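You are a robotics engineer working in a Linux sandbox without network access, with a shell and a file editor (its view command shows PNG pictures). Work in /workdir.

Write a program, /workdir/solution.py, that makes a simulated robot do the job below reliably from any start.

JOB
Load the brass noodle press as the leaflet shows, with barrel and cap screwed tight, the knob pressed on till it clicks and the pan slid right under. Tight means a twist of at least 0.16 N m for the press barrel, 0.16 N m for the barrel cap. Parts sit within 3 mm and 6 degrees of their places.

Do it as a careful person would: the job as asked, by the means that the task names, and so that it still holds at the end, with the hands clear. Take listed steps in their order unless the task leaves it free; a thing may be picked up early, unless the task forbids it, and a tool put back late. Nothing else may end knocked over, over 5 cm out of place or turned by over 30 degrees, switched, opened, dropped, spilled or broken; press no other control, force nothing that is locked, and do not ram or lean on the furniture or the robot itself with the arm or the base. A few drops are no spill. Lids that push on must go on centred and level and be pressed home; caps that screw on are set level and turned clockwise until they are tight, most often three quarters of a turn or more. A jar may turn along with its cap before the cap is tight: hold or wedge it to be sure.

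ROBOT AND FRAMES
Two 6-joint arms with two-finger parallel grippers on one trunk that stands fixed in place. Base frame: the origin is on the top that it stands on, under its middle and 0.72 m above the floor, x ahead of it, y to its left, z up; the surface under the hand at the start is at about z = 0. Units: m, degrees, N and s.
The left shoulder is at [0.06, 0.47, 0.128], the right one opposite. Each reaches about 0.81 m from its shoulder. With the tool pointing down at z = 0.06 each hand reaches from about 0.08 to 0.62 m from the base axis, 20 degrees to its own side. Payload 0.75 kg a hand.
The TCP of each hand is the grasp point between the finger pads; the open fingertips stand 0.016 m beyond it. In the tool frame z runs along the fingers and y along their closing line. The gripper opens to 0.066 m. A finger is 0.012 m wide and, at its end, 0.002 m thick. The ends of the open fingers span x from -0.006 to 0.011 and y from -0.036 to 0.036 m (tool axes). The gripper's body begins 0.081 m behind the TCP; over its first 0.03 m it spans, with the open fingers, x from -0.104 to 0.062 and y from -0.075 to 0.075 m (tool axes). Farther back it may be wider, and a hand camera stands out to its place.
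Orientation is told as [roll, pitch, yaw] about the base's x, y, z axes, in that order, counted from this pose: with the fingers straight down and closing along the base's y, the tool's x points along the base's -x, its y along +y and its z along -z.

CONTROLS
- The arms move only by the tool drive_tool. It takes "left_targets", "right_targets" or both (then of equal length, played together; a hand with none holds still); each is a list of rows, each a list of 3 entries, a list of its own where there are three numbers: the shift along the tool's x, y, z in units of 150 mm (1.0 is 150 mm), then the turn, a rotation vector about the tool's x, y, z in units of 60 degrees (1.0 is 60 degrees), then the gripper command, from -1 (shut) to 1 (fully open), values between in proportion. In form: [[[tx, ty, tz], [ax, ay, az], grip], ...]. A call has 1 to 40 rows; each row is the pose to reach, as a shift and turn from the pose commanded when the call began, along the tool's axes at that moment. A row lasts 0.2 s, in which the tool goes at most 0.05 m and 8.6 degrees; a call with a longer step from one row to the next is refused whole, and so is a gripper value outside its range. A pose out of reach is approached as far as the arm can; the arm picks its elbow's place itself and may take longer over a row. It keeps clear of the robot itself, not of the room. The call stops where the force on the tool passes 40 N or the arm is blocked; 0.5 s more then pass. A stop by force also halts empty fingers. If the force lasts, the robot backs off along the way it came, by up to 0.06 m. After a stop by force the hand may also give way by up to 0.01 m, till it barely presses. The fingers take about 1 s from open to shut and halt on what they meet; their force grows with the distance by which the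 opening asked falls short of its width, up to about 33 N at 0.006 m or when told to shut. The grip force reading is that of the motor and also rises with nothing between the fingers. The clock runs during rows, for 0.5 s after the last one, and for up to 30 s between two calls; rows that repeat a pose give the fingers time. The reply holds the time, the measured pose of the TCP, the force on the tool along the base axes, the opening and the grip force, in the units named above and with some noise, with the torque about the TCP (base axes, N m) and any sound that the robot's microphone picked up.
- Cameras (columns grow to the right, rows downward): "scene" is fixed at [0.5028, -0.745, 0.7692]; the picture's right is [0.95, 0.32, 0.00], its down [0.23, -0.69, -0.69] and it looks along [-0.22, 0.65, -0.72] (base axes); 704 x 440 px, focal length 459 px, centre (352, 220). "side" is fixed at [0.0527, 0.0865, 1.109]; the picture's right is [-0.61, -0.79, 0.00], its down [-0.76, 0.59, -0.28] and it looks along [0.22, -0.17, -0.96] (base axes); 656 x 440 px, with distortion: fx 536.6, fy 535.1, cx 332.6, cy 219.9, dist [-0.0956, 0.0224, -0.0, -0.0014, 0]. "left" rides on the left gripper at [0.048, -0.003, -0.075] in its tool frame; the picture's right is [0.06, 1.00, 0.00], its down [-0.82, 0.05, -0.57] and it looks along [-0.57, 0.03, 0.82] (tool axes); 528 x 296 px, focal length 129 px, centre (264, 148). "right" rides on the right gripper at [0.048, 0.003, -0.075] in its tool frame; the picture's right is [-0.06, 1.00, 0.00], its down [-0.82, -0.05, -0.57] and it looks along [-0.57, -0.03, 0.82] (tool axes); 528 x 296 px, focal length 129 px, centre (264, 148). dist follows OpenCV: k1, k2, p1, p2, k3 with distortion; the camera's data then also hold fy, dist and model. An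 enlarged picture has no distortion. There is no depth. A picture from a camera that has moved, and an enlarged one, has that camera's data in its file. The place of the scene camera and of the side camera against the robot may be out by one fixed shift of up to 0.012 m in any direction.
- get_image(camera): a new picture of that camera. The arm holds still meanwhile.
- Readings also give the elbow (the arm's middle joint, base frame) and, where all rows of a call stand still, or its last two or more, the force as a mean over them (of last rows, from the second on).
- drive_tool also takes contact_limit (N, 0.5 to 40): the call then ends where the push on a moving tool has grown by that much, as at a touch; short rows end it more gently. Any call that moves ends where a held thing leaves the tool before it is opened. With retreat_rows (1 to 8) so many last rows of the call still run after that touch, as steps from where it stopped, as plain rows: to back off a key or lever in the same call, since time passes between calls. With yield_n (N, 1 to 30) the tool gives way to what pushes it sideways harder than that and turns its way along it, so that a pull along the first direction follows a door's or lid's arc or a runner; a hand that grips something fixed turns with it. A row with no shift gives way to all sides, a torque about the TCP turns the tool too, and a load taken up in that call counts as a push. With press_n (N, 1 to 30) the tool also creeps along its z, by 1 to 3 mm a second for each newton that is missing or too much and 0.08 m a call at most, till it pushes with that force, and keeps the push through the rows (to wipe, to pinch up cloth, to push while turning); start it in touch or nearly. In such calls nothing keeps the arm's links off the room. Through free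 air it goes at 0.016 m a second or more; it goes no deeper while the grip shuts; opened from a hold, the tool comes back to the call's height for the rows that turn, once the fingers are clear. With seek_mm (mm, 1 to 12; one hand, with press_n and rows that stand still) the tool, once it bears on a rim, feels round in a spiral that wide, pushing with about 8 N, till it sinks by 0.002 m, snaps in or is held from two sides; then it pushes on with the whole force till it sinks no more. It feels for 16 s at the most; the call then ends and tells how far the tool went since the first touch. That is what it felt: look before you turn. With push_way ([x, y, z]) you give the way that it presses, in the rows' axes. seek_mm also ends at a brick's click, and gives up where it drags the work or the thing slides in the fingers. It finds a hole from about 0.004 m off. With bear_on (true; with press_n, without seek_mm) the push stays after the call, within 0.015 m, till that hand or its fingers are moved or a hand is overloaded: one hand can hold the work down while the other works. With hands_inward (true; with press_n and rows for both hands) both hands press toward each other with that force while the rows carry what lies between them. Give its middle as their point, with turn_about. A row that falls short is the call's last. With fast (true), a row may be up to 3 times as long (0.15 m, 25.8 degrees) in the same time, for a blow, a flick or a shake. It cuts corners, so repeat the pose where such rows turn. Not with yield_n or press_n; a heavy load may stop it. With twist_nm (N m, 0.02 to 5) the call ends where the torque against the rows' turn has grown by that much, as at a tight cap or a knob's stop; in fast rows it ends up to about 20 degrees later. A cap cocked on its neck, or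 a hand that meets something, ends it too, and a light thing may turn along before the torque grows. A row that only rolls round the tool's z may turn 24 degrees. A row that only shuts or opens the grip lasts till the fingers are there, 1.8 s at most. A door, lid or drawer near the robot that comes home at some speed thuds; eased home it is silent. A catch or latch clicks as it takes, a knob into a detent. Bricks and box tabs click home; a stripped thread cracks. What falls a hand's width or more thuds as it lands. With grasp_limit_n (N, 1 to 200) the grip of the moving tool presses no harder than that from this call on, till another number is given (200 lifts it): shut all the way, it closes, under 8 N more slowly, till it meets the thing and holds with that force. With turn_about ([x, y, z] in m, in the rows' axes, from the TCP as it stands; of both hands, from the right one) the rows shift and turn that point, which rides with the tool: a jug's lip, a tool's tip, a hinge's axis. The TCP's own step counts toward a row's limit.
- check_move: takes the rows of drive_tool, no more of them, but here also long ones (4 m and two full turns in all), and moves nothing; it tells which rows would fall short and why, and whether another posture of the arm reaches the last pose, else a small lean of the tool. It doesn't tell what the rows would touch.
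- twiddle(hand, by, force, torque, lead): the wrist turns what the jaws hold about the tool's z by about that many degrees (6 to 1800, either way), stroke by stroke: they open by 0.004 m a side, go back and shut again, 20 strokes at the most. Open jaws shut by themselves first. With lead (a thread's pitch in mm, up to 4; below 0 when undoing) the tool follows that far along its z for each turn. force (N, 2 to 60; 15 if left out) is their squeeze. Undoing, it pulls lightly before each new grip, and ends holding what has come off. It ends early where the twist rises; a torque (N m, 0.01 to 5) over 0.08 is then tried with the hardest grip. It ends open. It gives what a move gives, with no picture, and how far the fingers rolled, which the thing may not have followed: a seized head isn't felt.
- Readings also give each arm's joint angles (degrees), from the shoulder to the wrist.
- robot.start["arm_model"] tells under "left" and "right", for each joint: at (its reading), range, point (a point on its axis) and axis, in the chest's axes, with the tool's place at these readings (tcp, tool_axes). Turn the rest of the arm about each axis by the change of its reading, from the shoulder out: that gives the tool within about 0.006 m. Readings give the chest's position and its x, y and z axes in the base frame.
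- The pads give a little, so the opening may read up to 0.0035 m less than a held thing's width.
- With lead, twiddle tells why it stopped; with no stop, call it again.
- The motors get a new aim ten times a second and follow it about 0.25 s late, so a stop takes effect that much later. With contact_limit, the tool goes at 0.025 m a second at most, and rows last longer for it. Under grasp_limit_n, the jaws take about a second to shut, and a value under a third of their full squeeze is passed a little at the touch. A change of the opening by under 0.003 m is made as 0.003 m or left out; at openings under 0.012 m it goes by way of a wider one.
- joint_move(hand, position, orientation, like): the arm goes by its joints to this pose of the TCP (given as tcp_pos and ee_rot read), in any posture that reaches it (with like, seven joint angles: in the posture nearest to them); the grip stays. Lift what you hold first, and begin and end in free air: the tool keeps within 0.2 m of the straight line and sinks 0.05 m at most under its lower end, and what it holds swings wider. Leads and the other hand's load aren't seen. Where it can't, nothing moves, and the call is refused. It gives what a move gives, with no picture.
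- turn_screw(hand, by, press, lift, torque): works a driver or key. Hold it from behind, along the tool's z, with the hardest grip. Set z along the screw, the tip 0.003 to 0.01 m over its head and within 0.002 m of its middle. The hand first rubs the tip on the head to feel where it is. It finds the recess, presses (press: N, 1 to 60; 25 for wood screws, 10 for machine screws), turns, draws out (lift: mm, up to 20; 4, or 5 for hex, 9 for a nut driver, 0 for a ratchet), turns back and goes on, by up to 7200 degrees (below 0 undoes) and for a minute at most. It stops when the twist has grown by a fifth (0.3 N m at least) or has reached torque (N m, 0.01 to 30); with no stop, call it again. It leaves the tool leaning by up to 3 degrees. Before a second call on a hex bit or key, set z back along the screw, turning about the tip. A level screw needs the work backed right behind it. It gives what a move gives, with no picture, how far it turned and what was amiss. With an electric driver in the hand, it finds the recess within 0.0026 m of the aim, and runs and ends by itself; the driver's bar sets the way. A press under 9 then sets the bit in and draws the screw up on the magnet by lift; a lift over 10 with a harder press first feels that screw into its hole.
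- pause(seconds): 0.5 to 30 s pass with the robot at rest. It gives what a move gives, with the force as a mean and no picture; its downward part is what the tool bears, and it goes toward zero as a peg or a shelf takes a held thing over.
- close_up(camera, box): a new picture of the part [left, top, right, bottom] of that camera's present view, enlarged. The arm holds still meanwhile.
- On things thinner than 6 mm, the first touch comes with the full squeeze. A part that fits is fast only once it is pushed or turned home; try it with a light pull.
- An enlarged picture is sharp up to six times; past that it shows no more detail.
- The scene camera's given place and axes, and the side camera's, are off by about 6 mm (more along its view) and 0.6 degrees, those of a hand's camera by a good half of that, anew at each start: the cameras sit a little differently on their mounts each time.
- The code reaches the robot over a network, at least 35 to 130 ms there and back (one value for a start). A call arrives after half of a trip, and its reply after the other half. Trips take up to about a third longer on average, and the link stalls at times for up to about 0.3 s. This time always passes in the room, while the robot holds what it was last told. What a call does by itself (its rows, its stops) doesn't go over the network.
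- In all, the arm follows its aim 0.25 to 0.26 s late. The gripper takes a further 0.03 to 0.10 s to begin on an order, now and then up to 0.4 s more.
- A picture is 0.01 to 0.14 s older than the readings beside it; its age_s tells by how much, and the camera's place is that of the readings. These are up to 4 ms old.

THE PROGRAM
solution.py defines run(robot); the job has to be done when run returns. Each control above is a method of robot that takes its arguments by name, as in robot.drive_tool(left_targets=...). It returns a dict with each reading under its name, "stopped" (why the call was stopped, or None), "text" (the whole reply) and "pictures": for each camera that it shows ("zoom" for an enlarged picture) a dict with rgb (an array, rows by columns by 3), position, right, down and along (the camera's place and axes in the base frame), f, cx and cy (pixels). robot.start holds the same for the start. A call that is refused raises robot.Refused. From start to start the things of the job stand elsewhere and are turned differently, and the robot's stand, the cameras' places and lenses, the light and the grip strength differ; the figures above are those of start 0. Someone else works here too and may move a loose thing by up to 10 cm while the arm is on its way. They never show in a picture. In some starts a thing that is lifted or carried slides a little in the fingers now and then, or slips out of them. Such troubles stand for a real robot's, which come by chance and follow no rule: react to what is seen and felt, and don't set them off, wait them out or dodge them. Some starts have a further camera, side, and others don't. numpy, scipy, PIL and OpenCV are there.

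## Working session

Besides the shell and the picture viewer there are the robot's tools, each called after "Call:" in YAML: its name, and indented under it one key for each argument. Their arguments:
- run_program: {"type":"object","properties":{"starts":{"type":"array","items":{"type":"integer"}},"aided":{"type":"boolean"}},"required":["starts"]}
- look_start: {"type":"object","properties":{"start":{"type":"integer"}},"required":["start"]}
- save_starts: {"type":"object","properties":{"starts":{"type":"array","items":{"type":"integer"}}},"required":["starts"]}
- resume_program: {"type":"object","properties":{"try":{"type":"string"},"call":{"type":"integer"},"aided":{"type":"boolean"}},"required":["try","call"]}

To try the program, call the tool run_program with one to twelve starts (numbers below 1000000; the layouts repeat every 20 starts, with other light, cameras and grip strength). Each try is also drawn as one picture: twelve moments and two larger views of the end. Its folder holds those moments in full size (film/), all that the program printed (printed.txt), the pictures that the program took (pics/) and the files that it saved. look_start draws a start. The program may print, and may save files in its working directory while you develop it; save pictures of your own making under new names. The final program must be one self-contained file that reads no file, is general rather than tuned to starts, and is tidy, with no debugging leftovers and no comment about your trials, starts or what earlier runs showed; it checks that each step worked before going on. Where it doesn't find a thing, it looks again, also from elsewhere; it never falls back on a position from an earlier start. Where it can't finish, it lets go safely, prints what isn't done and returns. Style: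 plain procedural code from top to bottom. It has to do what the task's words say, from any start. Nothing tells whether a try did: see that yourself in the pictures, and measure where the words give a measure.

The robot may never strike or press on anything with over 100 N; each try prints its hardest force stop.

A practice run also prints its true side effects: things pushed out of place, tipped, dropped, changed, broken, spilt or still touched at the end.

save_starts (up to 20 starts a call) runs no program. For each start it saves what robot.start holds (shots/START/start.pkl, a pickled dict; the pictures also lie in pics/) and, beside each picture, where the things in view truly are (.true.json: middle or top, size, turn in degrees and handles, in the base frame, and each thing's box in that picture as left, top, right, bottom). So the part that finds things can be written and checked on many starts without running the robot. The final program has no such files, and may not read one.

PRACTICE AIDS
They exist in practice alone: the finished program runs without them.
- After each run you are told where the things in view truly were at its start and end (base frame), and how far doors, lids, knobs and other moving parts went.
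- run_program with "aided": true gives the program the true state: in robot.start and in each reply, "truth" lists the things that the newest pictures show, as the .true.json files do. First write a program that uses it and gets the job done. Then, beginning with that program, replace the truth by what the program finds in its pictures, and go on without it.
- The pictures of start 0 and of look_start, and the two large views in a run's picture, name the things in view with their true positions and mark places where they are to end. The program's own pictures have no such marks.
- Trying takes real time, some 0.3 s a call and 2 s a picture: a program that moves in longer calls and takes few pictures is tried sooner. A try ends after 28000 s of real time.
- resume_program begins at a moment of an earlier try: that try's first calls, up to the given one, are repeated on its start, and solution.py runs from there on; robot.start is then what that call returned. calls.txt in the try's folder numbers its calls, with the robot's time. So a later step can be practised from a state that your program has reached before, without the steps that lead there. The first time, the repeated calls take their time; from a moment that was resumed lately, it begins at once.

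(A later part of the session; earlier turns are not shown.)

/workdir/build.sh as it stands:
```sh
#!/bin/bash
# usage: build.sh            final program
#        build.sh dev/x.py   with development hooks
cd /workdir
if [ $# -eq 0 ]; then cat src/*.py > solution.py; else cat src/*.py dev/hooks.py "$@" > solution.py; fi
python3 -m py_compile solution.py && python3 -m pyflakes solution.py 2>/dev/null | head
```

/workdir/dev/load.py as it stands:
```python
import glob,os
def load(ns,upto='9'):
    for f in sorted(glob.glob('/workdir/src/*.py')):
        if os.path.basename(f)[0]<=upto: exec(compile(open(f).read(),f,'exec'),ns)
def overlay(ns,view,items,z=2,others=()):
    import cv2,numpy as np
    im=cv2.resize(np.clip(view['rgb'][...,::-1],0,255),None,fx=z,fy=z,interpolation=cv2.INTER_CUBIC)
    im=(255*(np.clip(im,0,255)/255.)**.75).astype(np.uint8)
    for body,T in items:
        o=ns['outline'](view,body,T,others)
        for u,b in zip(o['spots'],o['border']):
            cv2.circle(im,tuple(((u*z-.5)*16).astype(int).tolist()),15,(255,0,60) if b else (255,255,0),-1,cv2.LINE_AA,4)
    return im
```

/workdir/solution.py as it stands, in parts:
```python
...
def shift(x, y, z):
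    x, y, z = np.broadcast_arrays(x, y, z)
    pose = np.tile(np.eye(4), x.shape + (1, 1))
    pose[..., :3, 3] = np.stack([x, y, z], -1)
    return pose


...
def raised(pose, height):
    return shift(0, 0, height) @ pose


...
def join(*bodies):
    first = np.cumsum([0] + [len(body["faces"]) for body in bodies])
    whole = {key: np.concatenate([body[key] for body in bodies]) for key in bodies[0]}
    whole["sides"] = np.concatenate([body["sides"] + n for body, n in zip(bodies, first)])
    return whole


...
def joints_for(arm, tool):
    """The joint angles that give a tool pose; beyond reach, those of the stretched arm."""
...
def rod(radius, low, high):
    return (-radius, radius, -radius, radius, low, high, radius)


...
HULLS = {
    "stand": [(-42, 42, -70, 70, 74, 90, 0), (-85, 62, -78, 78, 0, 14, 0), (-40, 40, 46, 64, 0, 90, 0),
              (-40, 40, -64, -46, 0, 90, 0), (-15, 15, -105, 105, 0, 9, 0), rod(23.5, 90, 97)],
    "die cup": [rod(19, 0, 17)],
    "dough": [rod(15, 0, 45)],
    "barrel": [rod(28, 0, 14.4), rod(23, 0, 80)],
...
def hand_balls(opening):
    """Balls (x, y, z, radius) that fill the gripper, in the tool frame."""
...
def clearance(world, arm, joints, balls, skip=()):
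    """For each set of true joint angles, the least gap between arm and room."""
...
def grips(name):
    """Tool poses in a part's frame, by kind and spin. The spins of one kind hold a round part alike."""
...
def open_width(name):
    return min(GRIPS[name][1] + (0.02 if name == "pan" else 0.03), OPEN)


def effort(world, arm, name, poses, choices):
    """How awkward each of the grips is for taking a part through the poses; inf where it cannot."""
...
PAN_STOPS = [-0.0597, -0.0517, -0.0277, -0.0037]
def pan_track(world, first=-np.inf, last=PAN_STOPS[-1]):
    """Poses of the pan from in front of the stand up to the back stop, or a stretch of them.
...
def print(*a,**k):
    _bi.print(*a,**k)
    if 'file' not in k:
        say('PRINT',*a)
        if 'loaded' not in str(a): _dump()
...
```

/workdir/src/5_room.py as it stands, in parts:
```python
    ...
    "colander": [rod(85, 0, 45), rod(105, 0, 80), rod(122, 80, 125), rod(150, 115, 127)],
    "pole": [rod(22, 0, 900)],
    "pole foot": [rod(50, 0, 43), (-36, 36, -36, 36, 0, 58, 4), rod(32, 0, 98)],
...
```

```bash
cd /workdir && cat src/*.py > /tmp/cur.py && head -n $(wc -l < /tmp/cur.py) runs/066_start201/solution.py | diff - /tmp/cur.py; echo diff done; cat > dev/t31.py <<'EOF'
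import pickle,glob,sys,numpy as np
np.set_printoptions(precision=1,suppress=True,linewidth=220)
exec(''.join(open(f).read() for f in sorted(glob.glob('/workdir/src/*.py'))))
balls=hand_balls(open_width('pan')); G=grips('pan')
for R in (18,20,22):
  HULLS['pole']=[rod(R,0,900)]
  print('R',R)
  for f in sorted(glob.glob('/workdir/runs/064_start[12][02468]1/ck_knob.pkl')):
    w,c,s=pickle.load(open(f,'rb')); S=w['things']['stand']; arm=w['arms']['right']; w['shunned']=[]
    out=[]
    x=PAN_STOPS[0]
    for stop in PAN_STOPS[1:]:
        track,x=pan_track(w,min(x,stop),stop),stop
        w['things']['pan']=track[0]
        choices = np.array([shift(-along, 0, 0.004) @ grips("pan") for along in (0, 0.01, 0.02)])
        way = [*track[::-1], raised(track[0], 0.05)]
        row=[]
        for h,a in w['arms'].items():
            E=effort(w,a,'pan',way,choices)
            k=np.unravel_index(np.argmin(E),E.shape)
            g=1000*clearance(w,a,joints_for(a,np.array([p@choices[k] for p in way])),balls,['pan']).min()
            row.append('%s n=%d best %.2f %s gap %.1f'%(h[0],np.isfinite(E).sum(),E.min(),k[:2],g))
        out.append(' | '.join(row))
    print(f[14:27]); [print('    ',o) for o in out]
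EOF
python3 dev/t31.py
```

```text
diff done
R 18
064_start141/
     l n=5 best 0.83 (np.int64(0), np.int64(15)) gap 11.7 | r n=7 best 0.62 (np.int64(0), np.int64(14)) gap 13.6
     l n=5 best 1.28 (np.int64(0), np.int64(15)) gap 7.0 | r n=6 best 1.20 (np.int64(0), np.int64(15)) gap 7.0
     l n=6 best 1.30 (np.int64(2), np.int64(16)) gap 6.9 | r n=8 best 1.23 (np.int64(2), np.int64(16)) gap 6.9
064_start161/
     l n=5 best 0.80 (np.int64(0), np.int64(15)) gap 12.0 | r n=7 best 0.67 (np.int64(0), np.int64(14)) gap 13.0
     l n=6 best 1.35 (np.int64(0), np.int64(15)) gap 6.4 | r n=7 best 1.27 (np.int64(0), np.int64(15)) gap 6.4
     l n=6 best 1.37 (np.int64(1), np.int64(16)) gap 6.2 | r n=8 best 1.31 (np.int64(1), np.int64(16)) gap 6.2
064_start181/
     l n=5 best 0.80 (np.int64(0), np.int64(15)) gap 12.1 | r n=7 best 0.62 (np.int64(0), np.int64(14)) gap 13.6
     l n=6 best 1.29 (np.int64(0), np.int64(15)) gap 7.0 | r n=7 best 1.20 (np.int64(0), np.int64(15)) gap 7.0
     l n=6 best 1.31 (np.int64(2), np.int64(16)) gap 6.8 | r n=8 best 1.25 (np.int64(2), np.int64(16)) gap 6.8
064_start201/
     l n=4 best 0.92 (np.int64(0), np.int64(15)) gap 10.6 | r n=6 best 0.68 (np.int64(0), np.int64(14)) gap 12.8
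     l n=4 best 1.32 (np.int64(0), np.int64(15)) gap 6.6 | r n=5 best 1.24 (np.int64(0), np.int64(15)) gap 6.6
     l n=6 best 1.33 (np.int64(2), np.int64(16)) gap 6.6 | r n=7 best 1.27 (np.int64(2), np.int64(16)) gap 6.6
064_start221/
     l n=2 best 1.18 (np.int64(0), np.int64(15)) gap 8.1 | r n=4 best 0.89 (np.int64(0), np.int64(14)) gap 10.4
     l n=3 best 1.22 (np.int64(0), np.int64(15)) gap 7.6 | r n=4 best 1.13 (np.int64(0), np.int64(15)) gap 7.6
     l n=5 best 1.21 (np.int64(2), np.int64(16)) gap 7.6 | r n=6 best 1.15 (np.int64(2), np.int64(16)) gap 7.6
064_start241/
     l n=4 best 0.70 (np.int64(0), np.int64(15)) gap 13.4 | r n=7 best 0.55 (np.int64(0), np.int64(14)) gap 14.6
     l n=6 best 1.20 (np.int64(0), np.int64(15)) gap 7.8 | r n=7 best 1.11 (np.int64(0), np.int64(15)) gap 7.8
     l n=6 best 1.21 (np.int64(2), np.int64(16)) gap 7.7 | r n=9 best 1.14 (np.int64(2), np.int64(16)) gap 7.7
R 20
064_start141/
     l n=4 best 0.86 (np.int64(0), np.int64(15)) gap 11.3 | r n=6 best 0.76 (np.int64(0), np.int64(15)) gap 11.3
     l n=4 best 1.52 (np.int64(0), np.int64(15)) gap 5.0 | r n=5 best 1.44 (np.int64(0), np.int64(15)) gap 5.0
     l n=6 best 1.54 (np.int64(1), np.int64(16)) gap 4.9 | r n=7 best 1.47 (np.int64(1), np.int64(16)) gap 4.9
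064_start161/
     l n=4 best 0.91 (np.int64(0), np.int64(15)) gap 10.7 | r n=6 best 0.82 (np.int64(0), np.int64(15)) gap 10.7
     l n=5 best 1.60 (np.int64(0), np.int64(15)) gap 4.4 | r n=6 best 1.52 (np.int64(0), np.int64(15)) gap 4.4
     l n=6 best 1.61 (np.int64(2), np.int64(15)) gap 4.2 | r n=7 best 1.55 (np.int64(2), np.int64(15)) gap 4.2
064_start181/
     l n=4 best 0.87 (np.int64(0), np.int64(15)) gap 11.2 | r n=6 best 0.77 (np.int64(0), np.int64(15)) gap 11.2
     l n=5 best 1.53 (np.int64(0), np.int64(15)) gap 5.0 | r n=6 best 1.45 (np.int64(0), np.int64(15)) gap 5.0
     l n=6 best 1.55 (np.int64(1), np.int64(16)) gap 4.8 | r n=7 best 1.49 (np.int64(1), np.int64(16)) gap 4.8
064_start201/
     l n=3 best 0.92 (np.int64(0), np.int64(15)) gap 10.6 | r n=5 best 0.82 (np.int64(0), np.int64(14)) gap 11.2
     l n=4 best 1.57 (np.int64(0), np.int64(15)) gap 4.6 | r n=5 best 1.49 (np.int64(0), np.int64(15)) gap 4.6
     l n=6 best 1.57 (np.int64(1), np.int64(16)) gap 4.6 | r n=7 best 1.51 (np.int64(1), np.int64(16)) gap 4.6
064_start221/
     l n=2 best 1.18 (np.int64(0), np.int64(15)) gap 8.1 | r n=4 best 0.89 (np.int64(0), np.int64(14)) gap 10.4
     l n=3 best 1.44 (np.int64(1), np.int64(15)) gap 5.7 | r n=4 best 1.36 (np.int64(1), np.int64(15)) gap 5.7
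     l n=5 best 1.45 (np.int64(2), np.int64(16)) gap 5.6 | r n=6 best 1.38 (np.int64(2), np.int64(16)) gap 5.6
064_start241/
     l n=4 best 0.79 (np.int64(0), np.int64(15)) gap 12.2 | r n=7 best 0.69 (np.int64(0), np.int64(15)) gap 12.2
     l n=6 best 1.43 (np.int64(0), np.int64(15)) gap 5.8 | r n=7 best 1.33 (np.int64(1), np.int64(14)) gap 6.2
     l n=6 best 1.44 (np.int64(1), np.int64(16)) gap 5.7 | r n=8 best 1.38 (np.int64(2), np.int64(16)) gap 5.7
R 22
064_start141/
     l n=4 best 1.05 (np.int64(0), np.int64(15)) gap 9.3 | r n=6 best 0.95 (np.int64(0), np.int64(15)) gap 9.3
     l n=4 best 1.79 (np.int64(0), np.int64(15)) gap 3.0 | r n=5 best 1.71 (np.int64(0), np.int64(15)) gap 3.0
     l n=5 best 1.79 (np.int64(2), np.int64(15)) gap 2.9 | r n=6 best 1.73 (np.int64(2), np.int64(15)) gap 2.9
064_start161/
     l n=4 best 1.11 (np.int64(0), np.int64(15)) gap 8.7 | r n=6 best 1.02 (np.int64(0), np.int64(15)) gap 8.7
     l n=5 best 1.88 (np.int64(0), np.int64(15)) gap 2.4 | r n=6 best 1.80 (np.int64(0), np.int64(15)) gap 2.4
     l n=6 best 1.88 (np.int64(2), np.int64(15)) gap 2.2 | r n=7 best 1.83 (np.int64(2), np.int64(15)) gap 2.2
064_start181/
     l n=4 best 1.06 (np.int64(0), np.int64(15)) gap 9.2 | r n=6 best 0.96 (np.int64(0), np.int64(15)) gap 9.2
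     l n=5 best 1.80 (np.int64(0), np.int64(15)) gap 3.0 | r n=6 best 1.71 (np.int64(0), np.int64(15)) gap 3.0
     l n=5 best 1.80 (np.int64(2), np.int64(15)) gap 2.8 | r n=6 best 1.74 (np.int64(2), np.int64(15)) gap 2.8
064_start201/
     l n=3 best 1.08 (np.int64(0), np.int64(15)) gap 9.0 | r n=5 best 0.98 (np.int64(0), np.int64(15)) gap 9.0
     l n=4 best 1.84 (np.int64(0), np.int64(15)) gap 2.6 | r n=5 best 1.76 (np.int64(0), np.int64(15)) gap 2.6
     l n=5 best 1.83 (np.int64(2), np.int64(15)) gap 2.6 | r n=6 best 1.77 (np.int64(2), np.int64(15)) gap 2.6
064_start221/
     l n=2 best 1.21 (np.int64(0), np.int64(15)) gap 7.8 | r n=4 best 0.94 (np.int64(0), np.int64(14)) gap 9.8
     l n=3 best 1.70 (np.int64(1), np.int64(15)) gap 3.7 | r n=4 best 1.62 (np.int64(1), np.int64(15)) gap 3.7
     l n=5 best 1.69 (np.int64(2), np.int64(15)) gap 3.6 | r n=6 best 1.63 (np.int64(2), np.int64(15)) gap 3.6
064_start241/
     l n=3 best 0.97 (np.int64(0), np.int64(15)) gap 10.2 | r n=6 best 0.86 (np.int64(0), np.int64(15)) gap 10.2
     l n=5 best 1.69 (np.int64(0), np.int64(15)) gap 3.8 | r n=6 best 1.58 (np.int64(1), np.int64(14)) gap 4.2
     l n=6 best 1.68 (np.int64(2), np.int64(15)) gap 3.7 | r n=8 best 1.61 (np.int64(2), np.int64(15)) gap 3.7
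```

```bash
cd /workdir && sed -i 's/rod(22, 0, 900)/rod(20, 0, 900)/' src/5_room.py && python3 dev/t27.py | grep -v '^    12' | cut -c1-110; sed -n 438,470p src/9_job.py
```

```text
064_start141/ [183.2 -52.2] [-0.7 -0.4  0.5  0.8 -0.3  0.7] [(-116, -32, 26), (-108, -28, 26), (-100, -24, 26)
    13 1.03 + 0.27 = 1.30 [15.6 16.4 15.9 12.8 13.7  9.7 10.1 11.  10.3] read pole [12.2 13.  13.4  9.   8.7 1
    14 1.44 + 0.17 = 1.61 [16.1 15.8 16.8  9.7  5.4  9.6  9.  15.2 13.6] read pole [13.6 12.5 12.8  6.9  0.8  
064_start161/ [183.9 -51.6] [-0.8 -0.6  0.7  0.8 -0.5  0.9] [(-116, -32, 26), (-108, -28, 26), (-100, -24, 26)
    13 1.08 + 0.26 = 1.34 [15.4 16.  15.7 13.5 14.   9.3 10.3 10.8 10.3] read pole [11.1 11.9 12.5  8.8  7.7 1
    14 1.43 + 0.17 = 1.60 [15.7 15.5 16.5 10.3  5.5  9.1  9.2 15.8 13.7] read pole [12.5 11.4 11.7  6.8 -0.3  
064_start181/ [183.6 -52.4] [-0.8 -0.4  0.4  0.8 -0.2  1.1] [(-116, -32, 25), (-108, -28, 25), (-100, -24, 25)
    13 1.02 + 0.26 = 1.28 [15.3 15.5 15.2 13.1 14.1  9.8 10.4 10.9 10.3] read pole [12.  12.8 12.9  9.3  8.7 1
    14 1.40 + 0.17 = 1.57 [15.3 15.3 15.8  9.9  5.7  9.7  9.4 15.6 13.9] read pole [13.  12.  12.4  7.3  0.9  
064_start201/ [182.2 -51.3] [-0.6 -0.5  0.6  0.8 -0.4  0.6] [(-116, -33, 26), (-108, -29, 26), (-100, -25, 26)
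    13 1.11 + 0.26 = 1.37 [15.6 16.7 16.  14.5 13.  12.4  9.  10.6 10.1] read pole [12.5 13.2 13.7 11.4  8.8 1
    14 1.38 + 0.17 = 1.55 [16.3 15.8 16.7 12.8  5.8  8.8  8.  14.1 12.5] read pole [13.9 12.8 13.1 10.5  2.   
064_start221/ [178.9 -51.9] [-0.  -0.7  0.7  0.7 -0.3  1.1] [(-116, -34, 26), (-108, -30, 26), (-100, -25, 26)
    13 1.32 + 0.26 = 1.59 [15.6 16.3 15.4 13.2 10.7 11.9  7.  10.7 10.1] read pole [13.1 13.8 13.6 11.4  8.9 1
    14 1.61 + 0.17 = 1.78 [17.2 16.1 15.5 12.4  4.1  6.1  6.2 10.9 10.1] read pole [14.5 13.3 12.8 10.3  2.   
064_start241/ [184.7 -53.2] [-0.9 -0.5  0.6  0.8 -0.2  0.6] [(-116, -31, 25), (-108, -27, 25), (-100, -23, 25)
    13 1.22 + 0.27 = 1.48 [15.9 15.8 15.7 12.9 15.3  8.  10.7 11.  10.4] read pole [11.3 12.2 12.   7.4  8.4 1
    14 1.36 + 0.17 = 1.54 [15.6 15.7 16.   8.5  6.   7.5  9.5 16.8 15.3] read pole [12.2 11.2 11.8  4.2 -0.5  
        survey(world, ["leaflet", "colander", "barrel", "cap", "die cup", "knob", "saucer", "dough", "pan", "piston"])
        for name, actions in STEPS:
            fit_part(world, name, actions)
        park_both(world)
        print("The press is loaded.")
        return
    except (Setback, robot.Refused) as trouble:
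        print(f"Stopping: {trouble}. Not fitted:", ", ".join(name for name in PARTS if name not in world["fitted"]))
    for _ in range(3):
        try:
            return clear_hands(world)
        except (Setback, robot.Refused) as trouble:
            print(f"The hands are not clear: {trouble}.")
```

```bash
cd /workdir && ./build.sh dev/dbg.py dev/whole.py dev/x3.py && cat dev/whole.py dev/x3.py && awk 'length>120' src/*.py | wc -l
```

```text
# ---- whole-run harness
import builtins as _bi, collections as _col, traceback as _tb
_NAMES={"die cup":"die cup","dough":"pandan dough","barrel":"press barrel","piston":"piston","cap":"barrel cap","knob":"push knob","pan":"catch pan"}
_ring=_col.deque(maxlen=10)
_fit2=fit
def fit(views,body,pose,spread,reach,others=(),pivot=None):
    f=_fit2(views,body,pose,spread,reach,others,pivot)
    name=[n for n in SHAPES if SHAPES[n] is body]
    _ring.append((views[:3],body,f['pose'],others,'%d_%s_%02d'%(_state['calls'],name[0] if name else 'work',100*f['score'])))
    return f
def _dump():
    for views,body,pose,others,tag in list(_ring):
        if 'work' in tag and len(views)==1 and len(body['faces'])>600 and _ring[-1][4]!=tag and not tag.startswith(str(_state['calls']-2)): continue
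        for v in views: snap(v,[(body,pose)],tag,others)
    _ring.clear()
def print(*a,**k):
    _bi.print(*a,**k)
    if 'file' not in k:
        say('PRINT',*a)
        if 'loaded' not in str(a): _dump()
def _truth(name):
    t=_state['truth'].get(_NAMES[name]); return t and (t['centre'],t.get('tilt'),t.get('yaw'))
_fit_part=fit_part
def fit_part(world,name,actions):
    if name in world['fitted']: return
    _world[0]=world; _tag[0]=_TAG
    say('=====',name,'cpu %.0f'%_time.process_time())
    _fit_part(world,name,actions)
    say('DONE',name,'truth',_truth(name)); checkpoint(world,name)
_inspect=inspect
def inspect(world,arm,name,guesses):
    r=_inspect(world,arm,name,guesses); say('INSPECT',name,r,place_at_press(world,name)*1000,'%.1f'%(lean_of(world['things'][name])/DEG),'truth',_truth(name)); return r
_grasp=grasp
def grasp(world,arm,name):
    P=world['things'][name]; m=middle_of(name) if name!='pan' else [-0.024,0,0.02]
    try: _grasp(world,arm,name)
    finally: say('GRASP',name,arm['hand'],'opening %.1f'%(arm['opening']*1000),'est',(inv(world['things']['stand'])@P@shift(*m))[:3,3]*1000,'truth',_truth(name),'tilt %.0f'%(lean_of(true_tool(arm)@DOWN)/DEG))
_roll=roll; _tw=[]
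def roll(arm,angle):
    t=_roll(arm,angle)
    if arm['asked']==0: _tw.append((angle,t))
    elif _tw: say('  stroke %.0f deg, twist max %.2f last'%(sum(a for a,_ in _tw)/DEG,max(t for _,t in _tw)),np.array([t for _,t in _tw[-5:]])); _tw.clear()
    return t
_push=push
def push(arm,joints,force):
    r=_push(arm,joints,force); say('  push',force,'read',r[arm['hand']+'_ft_force'],r.get('heard'),'z %.1f'%(true_tool(arm)[2,3]*1000)); return r
_survey=survey; _gb=get_bearings; _nw=new_world
def survey(world,names,**k):
    if _RESUME and len(names)>5: return
    _tag[0]=0; _survey(world,names,**k); _tag[0]=_TAG
    say('SURVEY',{n:(np.round(apply(world['things'][n],middle_of(n))*1000).tolist(),round(lean_of(world['things'][n])/DEG)) if n in world['things'] else None for n in names},'stand',world['things']['stand'][:2,3]*1000)
    if len(names)>5: checkpoint(world,'survey')
def get_bearings(world):
    if not _RESUME: _gb(world); checkpoint(world,'bearings')
def new_world(robot):
    return restore(robot,_RESUME) if _RESUME else _nw(robot)
_RESUME=None; _TAG=1
_run=run
def run(robot):
    try: _run(_Robot(robot))
    except Exception:
        say(_tb.format_exc()); _dump(); raise
    say('END cpu %.0f'%_time.process_time())
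_vow=views_of_work; _last_views=[None]
def views_of_work(world,arm,*a,**k):
    v=_vow(world,arm,*a,**k); _last_views[0]=v; return v
_aim=aim
def aim(world,arm,pose):
    r=_aim(world,arm,pose); name=arm['held'][0]; S=world['things']['stand']
    P=inv(S)@_last_views[0][0]['error']@true_tool(arm)@arm['held'][1]
    t=_state['truth'].get(_NAMES[name]); ax=np.array([round((S[0,3]-0.03)/0.05)*0.05+0.03,round(S[1,3]/0.05)*0.05,0])
    m=middle_of(name) if name!='pan' else [-0.024,0,0.02]
    c=np.array(t['centre'])-ax if t else np.zeros(3)
    say('AIM',name,'views',len(_last_views[0]),'est',apply(P,m)*1000,'%.1f'%(lean_of(P)/DEG),'true',c*1000,t and t.get('tilt'),'rod',(np.array(_state['truth']['piston']['centre'])-ax)*1000 if name in('knob','cap') else '')
    return r
_sr=sight_rod
def sight_rod(world,arm):
    _sr(world,arm); say('ROD tip',(inv(world['things']['stand'])@rod_tip(world))[:3,3]*1000,'lean %.1f'%(lean_of(world['things']['piston'])/DEG),'truth',_truth('piston'))
_watch=watch
def watch(world,arm):
    _watch(world,arm); o=other_arm(world,arm); say('WATCH',o['hand'],'parked' if is_parked(o) else 'tilt %.0f'%(lean_of(true_tool(o)@DOWN)/DEG),(inv(world['things']['stand'])@true_tool(o))[:3,3]*1000)
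_mu=make_up
def make_up(arm,goal):
    _mu(arm,goal)
    if arm['held'] and arm['held'][0]=='pan':
        S=_world[0]['things']['stand']; P=inv(S)@true_tool(arm)@arm['held'][1]; G=inv(S)@goal@arm['held'][1]
        r=arm['robot'].get_image(camera='scene') if _PICS else None
        say('     MU goal',np.r_[G[:3,3]*1000,heading_of(G)/DEG].round(1),'at',np.r_[P[:3,3]*1000,heading_of(P)/DEG].round(1),'F',arm['force'],'lag',((arm['command']-arm['read']-lead(arm,arm['read'],0))/DEG).round(1),_truth('pan') if _PICS else '')
_PICS=True
0
```

Call:
run_program:
  starts: [261,281,301,321,168,170,172,175,177,179,163,166]
  aided: true

```text
start 261: the program ran to its end; ended at 1081 s after 1093 calls; force stops 0; side effects: none; picture: runs/075_start261/film.png
truly, at the start (base frame, m): die cup middle [0.183, 0.201, 0.009], turned 157.0 degrees; pandan dough middle [0.039, -0.082, 0.023], turned -102.0 degrees; piston middle [0.124, 0.083, 0.044], turned 42.0 degrees; catch pan middle [0.332, -0.373, 0.02], turned 180.0 degrees; press barrel middle [0.311, 0.057, 0.026], turned 93.0 degrees; barrel cap middle [0.024, -0.2, 0.009], turned 178.0 degrees; push knob middle [0.14, -0.241, 0.016], turned 57.0 degrees; leaflet middle [0.479, -0.05, 0.133], turned -87.0 degrees; flat dough saucer middle [0.09, 0.25, 0.003], turned -90.0 degrees; colander middle [0.47, 0.39, 0.063], turned -82.0 degrees
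truly, at the end (base frame, m): die cup middle [0.181, -0.05, 0.099], turned 150.0 degrees; pandan dough middle [0.18, -0.05, 0.116], turned 105.0 degrees; piston middle [0.18, -0.049, 0.182], turned 34.0 degrees; catch pan middle [0.152, -0.05, 0.034], turned -90.0 degrees; press barrel middle [0.18, -0.05, 0.13], turned 130.0 degrees; barrel cap middle [0.18, -0.05, 0.169], turned 157.0 degrees; push knob middle [0.18, -0.049, 0.23], turned 57.0 degrees; colander middle [0.47, 0.39, 0.063], turned -82.0 degrees; flat dough saucer middle [0.09, 0.25, 0.003], turned -90.0 degrees
Setback: the dough is not where it was.
Setback: the pan jams between the legs.
The press is loaded.

start 281: the program ran to its end; ended at 858 s after 889 calls; force stops 0; side effects: none; picture: runs/075_start281/film.png
truly, at the start (base frame, m): die cup middle [0.183, 0.201, 0.009], turned 157.0 degrees; pandan dough middle [0.039, -0.082, 0.023], turned -102.0 degrees; piston middle [0.124, 0.083, 0.044], turned 42.0 degrees; catch pan middle [0.332, -0.373, 0.02], turned 180.0 degrees; press barrel middle [0.311, 0.057, 0.026], turned 93.0 degrees; barrel cap middle [0.024, -0.2, 0.009], turned 178.0 degrees; push knob middle [0.14, -0.241, 0.016], turned 57.0 degrees; leaflet middle [0.479, -0.05, 0.133], turned -87.0 degrees; flat dough saucer middle [0.09, 0.25, 0.003], turned -90.0 degrees; colander middle [0.47, 0.39, 0.063], turned -82.0 degrees
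truly, at the end (base frame, m): die cup middle [0.18, -0.05, 0.099], turned 144.0 degrees; pandan dough middle [0.18, -0.05, 0.116], turned -110.0 degrees; piston middle [0.181, -0.05, 0.182], turned 30.0 degrees; catch pan middle [0.152, -0.051, 0.034], turned -90.0 degrees; press barrel middle [0.18, -0.05, 0.13], turned 73.0 degrees; barrel cap middle [0.18, -0.05, 0.169], turned 152.0 degrees; push knob middle [0.181, -0.05, 0.23], turned 64.0 degrees; colander middle [0.47, 0.39, 0.063], turned -82.0 degrees; flat dough saucer middle [0.09, 0.25, 0.003], turned -90.0 degrees
The press is loaded.

start 301: the program ran to its end; ended at 881 s after 889 calls; force stops 0; side effects: none; picture: runs/075_start301/film.png
truly, at the start (base frame, m): die cup middle [0.184, 0.201, 0.009], turned 157.0 degrees; pandan dough middle [0.039, -0.082, 0.023], turned -102.0 degrees; piston middle [0.124, 0.083, 0.044], turned 42.0 degrees; catch pan middle [0.332, -0.373, 0.02], turned 180.0 degrees; press barrel middle [0.311, 0.057, 0.026], turned 93.0 degrees; barrel cap middle [0.024, -0.2, 0.009], turned 178.0 degrees; push knob middle [0.14, -0.241, 0.016], turned 57.0 degrees; leaflet middle [0.479, -0.051, 0.133], turned -87.0 degrees; flat dough saucer middle [0.09, 0.25, 0.003], turned -90.0 degrees; colander middle [0.47, 0.39, 0.063], turned -82.0 degrees
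truly, at the end (base frame, m): die cup middle [0.18, -0.05, 0.099], turned 148.0 degrees; pandan dough middle [0.18, -0.05, 0.116], turned -111.0 degrees; piston middle [0.181, -0.05, 0.182], turned 38.0 degrees; catch pan middle [0.152, -0.051, 0.034], turned -90.0 degrees; press barrel middle [0.18, -0.05, 0.13], turned 132.0 degrees; barrel cap middle [0.18, -0.05, 0.169], turned 163.0 degrees; push knob middle [0.181, -0.05, 0.23], turned 68.0 degrees; colander middle [0.47, 0.39, 0.063], turned -82.0 degrees; flat dough saucer middle [0.09, 0.25, 0.003], turned -90.0 degrees
The press is loaded.

start 321: the program ran to its end; ended at 332 s after 199 calls; force stops 0; side effects: none; picture: runs/075_start321/film.png
truly, at the start (base frame, m): die cup middle [0.183, 0.201, 0.009], turned 157.0 degrees; pandan dough middle [0.039, -0.082, 0.023], turned -102.0 degrees; piston middle [0.124, 0.083, 0.044], turned 42.0 degrees; catch pan middle [0.332, -0.373, 0.02], turned 180.0 degrees; press barrel middle [0.311, 0.057, 0.026], turned 93.0 degrees; barrel cap middle [0.024, -0.2, 0.009], turned 178.0 degrees; push knob middle [0.14, -0.241, 0.016], turned 57.0 degrees; leaflet middle [0.479, -0.05, 0.133], turned -87.0 degrees; flat dough saucer middle [0.09, 0.25, 0.003], turned -90.0 degrees; colander middle [0.47, 0.39, 0.063], turned -82.0 degrees
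truly, at the end (base frame, m): die cup middle [0.183, 0.201, 0.009], turned 157.0 degrees; pandan dough middle [0.039, -0.082, 0.023], turned -102.0 degrees; piston middle [0.124, 0.083, 0.044], turned 42.0 degrees; catch pan middle [0.332, -0.373, 0.02], turned 180.0 degrees; press barrel middle [0.311, 0.057, 0.026], turned 93.0 degrees; barrel cap middle [0.024, -0.2, 0.009], turned 178.0 degrees; push knob middle [0.14, -0.241, 0.016], turned 57.0 degrees; colander middle [0.47, 0.39, 0.063], turned -82.0 degrees; flat dough saucer middle [0.09, 0.25, 0.003], turned -90.0 degrees
Setback: the die cup is not where it was.
Setback: no hand can take the die cup from where it is.
Setback: no hand can take the die cup from where it is.
Setback: no hand can take the die cup from where it is.
Setback: no hand can take the die cup from where it is.
Setback: no hand can take the die cup from where it is.
Setback: no hand can take the die cup from where it is.
Setback: no hand can take the die cup from where it is.
Stopping: the die cup could not be fitted. Not fitted: die cup, dough, barrel, piston, cap, knob, pan

start 168: the program ran to its end; ended at 883 s after 910 calls; force stops 0; side effects: none; picture: runs/075_start168/film.png
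truly, at the start (base frame, m): die cup middle [0.063, 0.248, 0.009], turned 101.0 degrees; pandan dough middle [0.347, 0.215, 0.023], turned -84.0 degrees; piston middle [0.389, -0.18, 0.044], turned 87.0 degrees; catch pan middle [0.337, -0.306, 0.02], turned -25.0 degrees; press barrel middle [0.283, 0.259, 0.026], turned 92.0 degrees; barrel cap middle [0.122, -0.202, 0.009], turned -41.0 degrees; push knob middle [0.225, -0.369, 0.016], turned -4.0 degrees; flat dough saucer middle [0.19, 0.25, 0.003], turned -90.0 degrees; leaflet middle [0.563, -0.106, 0.133], turned -98.0 degrees; colander middle [0.57, 0.39, 0.063], turned -82.0 degrees
truly, at the end (base frame, m): die cup middle [0.28, -0.05, 0.099], turned 49.0 degrees; pandan dough middle [0.28, -0.051, 0.116], turned -124.0 degrees; piston middle [0.279, -0.05, 0.182], turned 105.0 degrees; catch pan middle [0.252, -0.049, 0.034], turned -90.0 degrees; press barrel middle [0.28, -0.05, 0.13], turned 131.0 degrees; barrel cap middle [0.28, -0.05, 0.169], turned 6.0 degrees; push knob middle [0.279, -0.05, 0.23], turned 126.0 degrees; flat dough saucer middle [0.19, 0.25, 0.003], turned -90.0 degrees; colander middle [0.57, 0.39, 0.063], turned -82.0 degrees
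Setback: the cap is not where it was.
The press is loaded.

start 170: the program ran to its end; ended at 973 s after 890 calls; force stops 0; side effects: none; picture: runs/075_start170/film.png
truly, at the start (base frame, m): die cup middle [0.322, 0.357, 0.009], turned -110.0 degrees; pandan dough middle [0.254, 0.375, 0.015], turned -33.0 degrees; piston middle [0.206, -0.057, 0.044], turned 68.0 degrees; catch pan middle [0.561, -0.31, 0.02], turned 169.0 degrees; press barrel middle [0.193, 0.128, 0.026], turned 121.0 degrees; barrel cap middle [0.183, -0.144, 0.009], turned -17.0 degrees; push knob middle [0.309, -0.303, 0.016], turned 52.0 degrees; leaflet middle [0.511, 0.022, 0.133], turned -94.0 degrees; flat dough saucer middle [0.215, 0.303, 0.003], turned -75.0 degrees
truly, at the end (base frame, m): die cup middle [0.331, 0.0, 0.099], turned -142.0 degrees; pandan dough middle [0.33, 0.001, 0.116], turned -74.0 degrees; piston middle [0.33, 0.001, 0.182], turned 55.0 degrees; catch pan middle [0.302, 0.0, 0.034], turned -90.0 degrees; press barrel middle [0.33, 0.0, 0.13], turned -178.0 degrees; barrel cap middle [0.33, 0.0, 0.169], turned -18.0 degrees; push knob middle [0.33, 0.001, 0.23], turned 117.0 degrees; flat dough saucer middle [0.215, 0.303, 0.003], turned -75.0 degrees
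Setback: the pan is not where it was.
The press is loaded.

start 172: the program ran to its end; ended at 899 s after 915 calls; force stops 0; side effects: none; picture: runs/075_start172/film.png
truly, at the start (base frame, m): die cup middle [0.171, 0.182, 0.009], turned -61.0 degrees; pandan dough middle [0.213, 0.033, 0.023], turned 149.0 degrees; piston middle [0.336, -0.156, 0.044], turned -87.0 degrees; catch pan middle [0.363, -0.374, 0.02], turned 67.0 degrees; press barrel middle [0.309, 0.151, 0.026], turned 71.0 degrees; barrel cap middle [0.246, -0.145, 0.009], turned 123.0 degrees; push knob middle [0.165, -0.229, 0.016], turned 149.0 degrees; flat dough saucer middle [0.24, 0.3, 0.003], turned -90.0 degrees; leaflet middle [0.618, 0.04, 0.133], turned -85.0 degrees
truly, at the end (base frame, m): die cup middle [0.33, -0.001, 0.099], turned -58.0 degrees; pandan dough middle [0.33, -0.001, 0.116], turned 103.0 degrees; piston middle [0.331, 0.0, 0.182], turned -73.0 degrees; catch pan middle [0.302, 0.002, 0.034], turned -90.0 degrees; press barrel middle [0.33, 0.0, 0.13], turned -38.0 degrees; barrel cap middle [0.33, 0.0, 0.169], turned 108.0 degrees; push knob middle [0.331, 0.0, 0.23], turned -178.0 degrees; flat dough saucer middle [0.24, 0.3, 0.003], turned -90.0 degrees
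Setback: the barrel slipped out of the fingers.
The press is loaded.

start 175: the program ran to its end; ended at 853 s after 881 calls; force stops 0; side effects: none; picture: runs/075_start175/film.png
truly, at the start (base frame, m): die cup middle [0.174, -0.209, 0.009], turned 70.0 degrees; pandan dough middle [0.465, 0.039, 0.023], turned 88.0 degrees; piston middle [0.239, -0.025, 0.044], turned -68.0 degrees; catch pan middle [0.454, -0.352, 0.02], turned -6.0 degrees; press barrel middle [0.368, 0.134, 0.026], turned 117.0 degrees; barrel cap middle [0.368, -0.193, 0.009], turned -115.0 degrees; push knob middle [0.052, -0.241, 0.016], turned 31.0 degrees; flat dough saucer middle [0.29, 0.25, 0.003], turned -90.0 degrees; leaflet middle [0.606, -0.03, 0.133], turned -91.0 degrees
truly, at the end (base frame, m): die cup middle [0.38, -0.05, 0.099], turned 58.0 degrees; pandan dough middle [0.381, -0.051, 0.116], turned 120.0 degrees; piston middle [0.38, -0.05, 0.182], turned -88.0 degrees; catch pan middle [0.352, -0.051, 0.034], turned -90.0 degrees; press barrel middle [0.38, -0.05, 0.13], turned -163.0 degrees; barrel cap middle [0.38, -0.05, 0.169], turned -142.0 degrees; push knob middle [0.38, -0.05, 0.23], turned 71.0 degrees; flat dough saucer middle [0.29, 0.25, 0.003], turned -90.0 degrees
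The press is loaded.

start 177: the program ran to its end; ended at 915 s after 927 calls; force stops 0; side effects: none; picture: runs/075_start177/film.png
truly, at the start (base frame, m): die cup middle [0.223, -0.024, 0.009], turned 110.0 degrees; pandan dough middle [0.298, 0.063, 0.023], turned -41.0 degrees; piston middle [0.356, -0.229, 0.044], turned -149.0 degrees; catch pan middle [0.405, -0.398, 0.02], turned 19.0 degrees; press barrel middle [0.51, 0.113, 0.026], turned 38.0 degrees; barrel cap middle [0.235, -0.167, 0.009], turned -109.0 degrees; push knob middle [0.147, -0.158, 0.016], turned -67.0 degrees; flat dough saucer middle [0.29, 0.25, 0.003], turned -90.0 degrees; leaflet middle [0.672, -0.086, 0.133], turned -89.0 degrees
truly, at the end (base frame, m): die cup middle [0.38, -0.05, 0.099], turned 89.0 degrees; pandan dough middle [0.38, -0.051, 0.116], turned -39.0 degrees; piston middle [0.381, -0.05, 0.182], turned -149.0 degrees; catch pan middle [0.352, -0.05, 0.034], turned -90.0 degrees; press barrel middle [0.38, -0.05, 0.13], turned 118.0 degrees; barrel cap middle [0.38, -0.05, 0.169], turned -115.0 degrees; push knob middle [0.381, -0.05, 0.23], turned -65.0 degrees; flat dough saucer middle [0.29, 0.25, 0.003], turned -90.0 degrees
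Setback: the knob slipped out of the fingers.
The press is loaded.

start 179: the program ran to its end; ended at 883 s after 855 calls; force stops 0; side effects: none; picture: runs/075_start179/film.png
truly, at the start (base frame, m): die cup middle [0.423, 0.276, 0.009], turned 58.0 degrees; pandan dough middle [0.267, 0.191, 0.023], turned 31.0 degrees; piston middle [0.382, -0.132, 0.044], turned 103.0 degrees; catch pan middle [0.279, -0.416, 0.02], turned -9.0 degrees; press barrel middle [0.42, 0.07, 0.026], turned 96.0 degrees; barrel cap middle [0.171, -0.067, 0.009], turned 78.0 degrees; push knob middle [0.309, -0.223, 0.016], turned 0.0 degrees; flat dough saucer middle [0.24, 0.3, 0.003], turned -90.0 degrees; leaflet middle [0.621, 0.029, 0.133], turned -84.0 degrees
truly, at the end (base frame, m): die cup middle [0.33, 0.0, 0.099], turned 28.0 degrees; pandan dough middle [0.33, 0.0, 0.116], turned 27.0 degrees; piston middle [0.33, 0.0, 0.182], turned 123.0 degrees; catch pan middle [0.301, 0.0, 0.034], turned -90.0 degrees; press barrel middle [0.33, 0.0, 0.13], turned 46.0 degrees; barrel cap middle [0.33, 0.0, 0.169], turned 120.0 degrees; push knob middle [0.33, 0.0, 0.23], turned 22.0 degrees; flat dough saucer middle [0.24, 0.3, 0.003], turned -90.0 degrees
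The press is loaded.

start 163: the program ran to its end; ended at 948 s after 884 calls; force stops 0; side effects: none; picture: runs/075_start163/film.png
truly, at the start (base frame, m): die cup middle [0.442, 0.082, 0.009], turned -133.0 degrees; pandan dough middle [0.411, 0.389, 0.023], turned 63.0 degrees; piston middle [0.196, -0.21, 0.044], turned -25.0 degrees; catch pan middle [0.347, -0.259, 0.02], turned -134.0 degrees; press barrel middle [0.333, 0.26, 0.026], turned 15.0 degrees; barrel cap middle [0.321, -0.034, 0.009], turned -140.0 degrees; push knob middle [0.125, -0.097, 0.016], turned 167.0 degrees; leaflet middle [0.634, 0.059, 0.133], turned -90.0 degrees; flat dough saucer middle [0.24, 0.4, 0.003], turned -90.0 degrees
truly, at the end (base frame, m): die cup middle [0.33, 0.1, 0.099], turned -29.0 degrees; pandan dough middle [0.329, 0.1, 0.116], turned 13.0 degrees; piston middle [0.331, 0.1, 0.182], turned 5.0 degrees; catch pan middle [0.302, 0.098, 0.034], turned -90.0 degrees; press barrel middle [0.33, 0.1, 0.13], turned -150.0 degrees; barrel cap middle [0.33, 0.1, 0.169], turned -137.0 degrees; push knob middle [0.331, 0.1, 0.23], turned -159.0 degrees; flat dough saucer middle [0.24, 0.4, 0.003], turned -90.0 degrees
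Setback: the die cup slipped out of the fingers.
The press is loaded.

start 166: the program ran to its end; ended at 1091 s after 740 calls; force stops 0; side effects: none; picture: runs/075_start166/film.png
truly, at the start (base frame, m): die cup middle [0.166, -0.054, 0.009], turned -27.0 degrees; pandan dough middle [0.324, 0.391, 0.023], turned 179.0 degrees; piston middle [0.39, 0.116, 0.044], turned 139.0 degrees; catch pan middle [0.367, -0.282, 0.02], turned -136.0 degrees; press barrel middle [0.434, 0.204, 0.026], turned -18.0 degrees; barrel cap middle [0.403, -0.126, 0.009], turned 92.0 degrees; push knob middle [0.098, -0.246, 0.016], turned 90.0 degrees; flat dough saucer middle [0.24, 0.3, 0.003], turned -90.0 degrees; leaflet middle [0.621, 0.03, 0.133], turned -83.0 degrees
truly, at the end (base frame, m): die cup middle [0.33, 0.0, 0.099], turned -40.0 degrees; pandan dough middle [0.33, 0.0, 0.116], turned 130.0 degrees; piston middle [0.329, 0.0, 0.182], turned 123.0 degrees; catch pan middle [0.367, -0.282, 0.02], turned -136.0 degrees; press barrel middle [0.33, 0.0, 0.13], turned 139.0 degrees; barrel cap middle [0.389, -0.093, 0.017], turned -33.0 degrees; push knob middle [0.098, -0.246, 0.016], turned 90.0 degrees; flat dough saucer middle [0.24, 0.3, 0.003], turned -90.0 degrees
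Setback: the cap slipped out of the fingers.
Setback: the cap is not where it was.
Setback: the cap is not where it was.
Setback: the cap is not where it was.
Setback: the cap is not where it was.
Setback: the cap is not where it was.
Setback: the cap is not where it was.
Setback: the cap is not where it was.
Stopping: the cap could not be fitted. Not fitted: cap, knob, pan
```

```bash
cd /workdir && ls runs/075_start321 runs/075_start321/pics | head -80; cat runs/075_start321/log.txt | cut -c1-260 | head -150
```

```text
runs/075_start321:
calls.txt
ck_bearings.pkl
ck_survey.pkl
film
film.png
log.txt
ov_001_52_piston_19.jpg
ov_002_52_piston_19.jpg
ov_003_52_piston_19.jpg
ov_004_52_piston_58.jpg
ov_005_52_piston_58.jpg
ov_006_52_piston_58.jpg
ov_007_52_piston_35.jpg
ov_008_52_piston_35.jpg
ov_009_52_piston_35.jpg
ov_010_52_piston_49.jpg
ov_011_52_piston_49.jpg
ov_012_52_piston_49.jpg
ov_013_52_piston_40.jpg
ov_014_52_piston_40.jpg
ov_015_52_piston_40.jpg
ov_016_52_piston_30.jpg
ov_017_52_piston_30.jpg
ov_018_52_piston_30.jpg
ov_019_52_piston_40.jpg
ov_020_54_die_cup_20.jpg
ov_021_54_die_cup_24.jpg
ov_022_54_die_cup_20.jpg
ov_023_79_die_cup_61.jpg
ov_024_79_die_cup_61.jpg
ov_025_79_die_cup_61.jpg
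ov_026_79_die_cup_61.jpg
ov_027_79_die_cup_61.jpg
ov_028_79_die_cup_61.jpg
ov_029_79_die_cup_29.jpg
ov_030_79_die_cup_29.jpg
ov_031_79_die_cup_29.jpg
ov_032_79_die_cup_29.jpg
ov_033_79_die_cup_29.jpg
ov_034_79_die_cup_29.jpg
ov_035_79_die_cup_24.jpg
ov_036_79_die_cup_24.jpg
ov_037_79_die_cup_24.jpg
ov_038_79_die_cup_28.jpg
ov_039_79_die_cup_28.jpg
ov_040_79_die_cup_28.jpg
ov_041_79_die_cup_00.jpg
ov_042_79_die_cup_00.jpg
ov_043_79_die_cup_00.jpg
ov_044_79_die_cup_00.jpg
ov_045_79_die_cup_00.jpg
ov_046_79_die_cup_00.jpg
ov_047_99_die_cup_52.jpg
ov_048_99_die_cup_52.jpg
ov_049_99_die_cup_52.jpg
ov_050_99_die_cup_40.jpg
ov_051_99_die_cup_40.jpg
ov_052_99_die_cup_40.jpg
ov_053_99_die_cup_53.jpg
ov_054_99_die_cup_53.jpg
ov_055_99_die_cup_53.jpg
ov_056_99_die_cup_57.jpg
ov_057_99_die_cup_57.jpg
ov_058_99_die_cup_57.jpg
ov_059_99_die_cup_57.jpg
ov_060_99_die_cup_57.jpg
ov_061_99_die_cup_57.jpg
ov_062_99_die_cup_28.jpg
ov_063_99_die_cup_28.jpg
ov_064_99_die_cup_28.jpg
ov_065_99_die_cup_32.jpg
ov_066_99_die_cup_32.jpg
ov_067_99_die_cup_32.jpg
ov_068_99_die_cup_27.jpg
ov_069_99_die_cup_27.jpg
ov_070_99_die_cup_27.jpg
ov_071_99_die_cup_31.jpg
ov_072_99_die_cup_31.jpg
ov_073_99_die_cup_31.jpg
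[32 47s] checkpoint bearings
[52 67s] SURVEY {'leaflet': ([462.0, -55.0, 134.0], 30), 'colander': ([474.0, 386.0, 62.0], 0), 'barrel': ([310.0, 55.0, 26.0], 95), 'cap': ([28.0, -203.0, 9.0], 0), 'die cup': ([329.0, 31.0, 9.0], 0), 'knob': ([143.0, -244.0, 16.0], 0), 'saucer': ([92.0, 247.
[52 67s] checkpoint survey
[52 67s] ===== die cup cpu 54
[52 67s] PLAN die cup left 20 7.499999999999999 None 1.5s
[54 103s]  fit die cup 0.20 n44 moved [-9.4  -0.45 -0.02] [ 0.03  0.01 -0.85] sd [0.33 0.26 0.99 0.45 0.45 6.92]
[54 103s]  fit die cup 0.24 n42 moved [-3.39 -0.06 -0.03] [0.03 0.03 0.75] sd [0.32 0.26 0.99 0.44 0.44 6.9 ]
[54 103s]  fit die cup 0.20 n43 moved [-0.07 -0.54 -0.01] [0.02 0.04 0.59] sd [0.32 0.27 0.99 0.45 0.44 6.83]
[54 103s] PRINT Setback: the die cup is not where it was.
[55 105s]   push [0. 0. 0.] read [-0.1, 0.6, -1.8] None z 154.2
[79 138s] SURVEY {'die cup': ([331.0, 27.0, 19.0], 90)} stand [183.98 -52.76]
[79 138s] PRINT Setback: no hand can take the die cup from where it is.
[99 166s] SURVEY {'die cup': ([329.0, 30.0, 9.0], 180)} stand [183.98 -52.76]
[99 166s] PRINT Setback: no hand can take the die cup from where it is.
[119 201s] SURVEY {'die cup': ([333.0, 31.0, 19.0], 90)} stand [183.98 -52.76]
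[119 201s] PRINT Setback: no hand can take the die cup from where it is.
[139 236s] SURVEY {'die cup': ([331.0, 28.0, 19.0], 90)} stand [183.98 -52.76]
[139 236s] PRINT Setback: no hand can take the die cup from where it is.
[159 264s] SURVEY {'die cup': ([329.0, 31.0, 9.0], 180)} stand [183.98 -52.76]
[159 264s] PRINT Setback: no hand can take the die cup from where it is.
[179 298s] SURVEY {'die cup': ([333.0, 31.0, 19.0], 90)} stand [183.98 -52.76]
[179 298s] PRINT Setback: no hand can take the die cup from where it is.
[199 332s] SURVEY {'die cup': ([331.0, 26.0, 19.0], 90)} stand [183.98 -52.76]
[199 332s] PRINT Setback: no hand can take the die cup from where it is.
[199 332s] PRINT Stopping: the die cup could not be fitted. Not fitted: die cup, dough, barrel, piston, cap, knob, pan
[199 332s] END cpu 148
```

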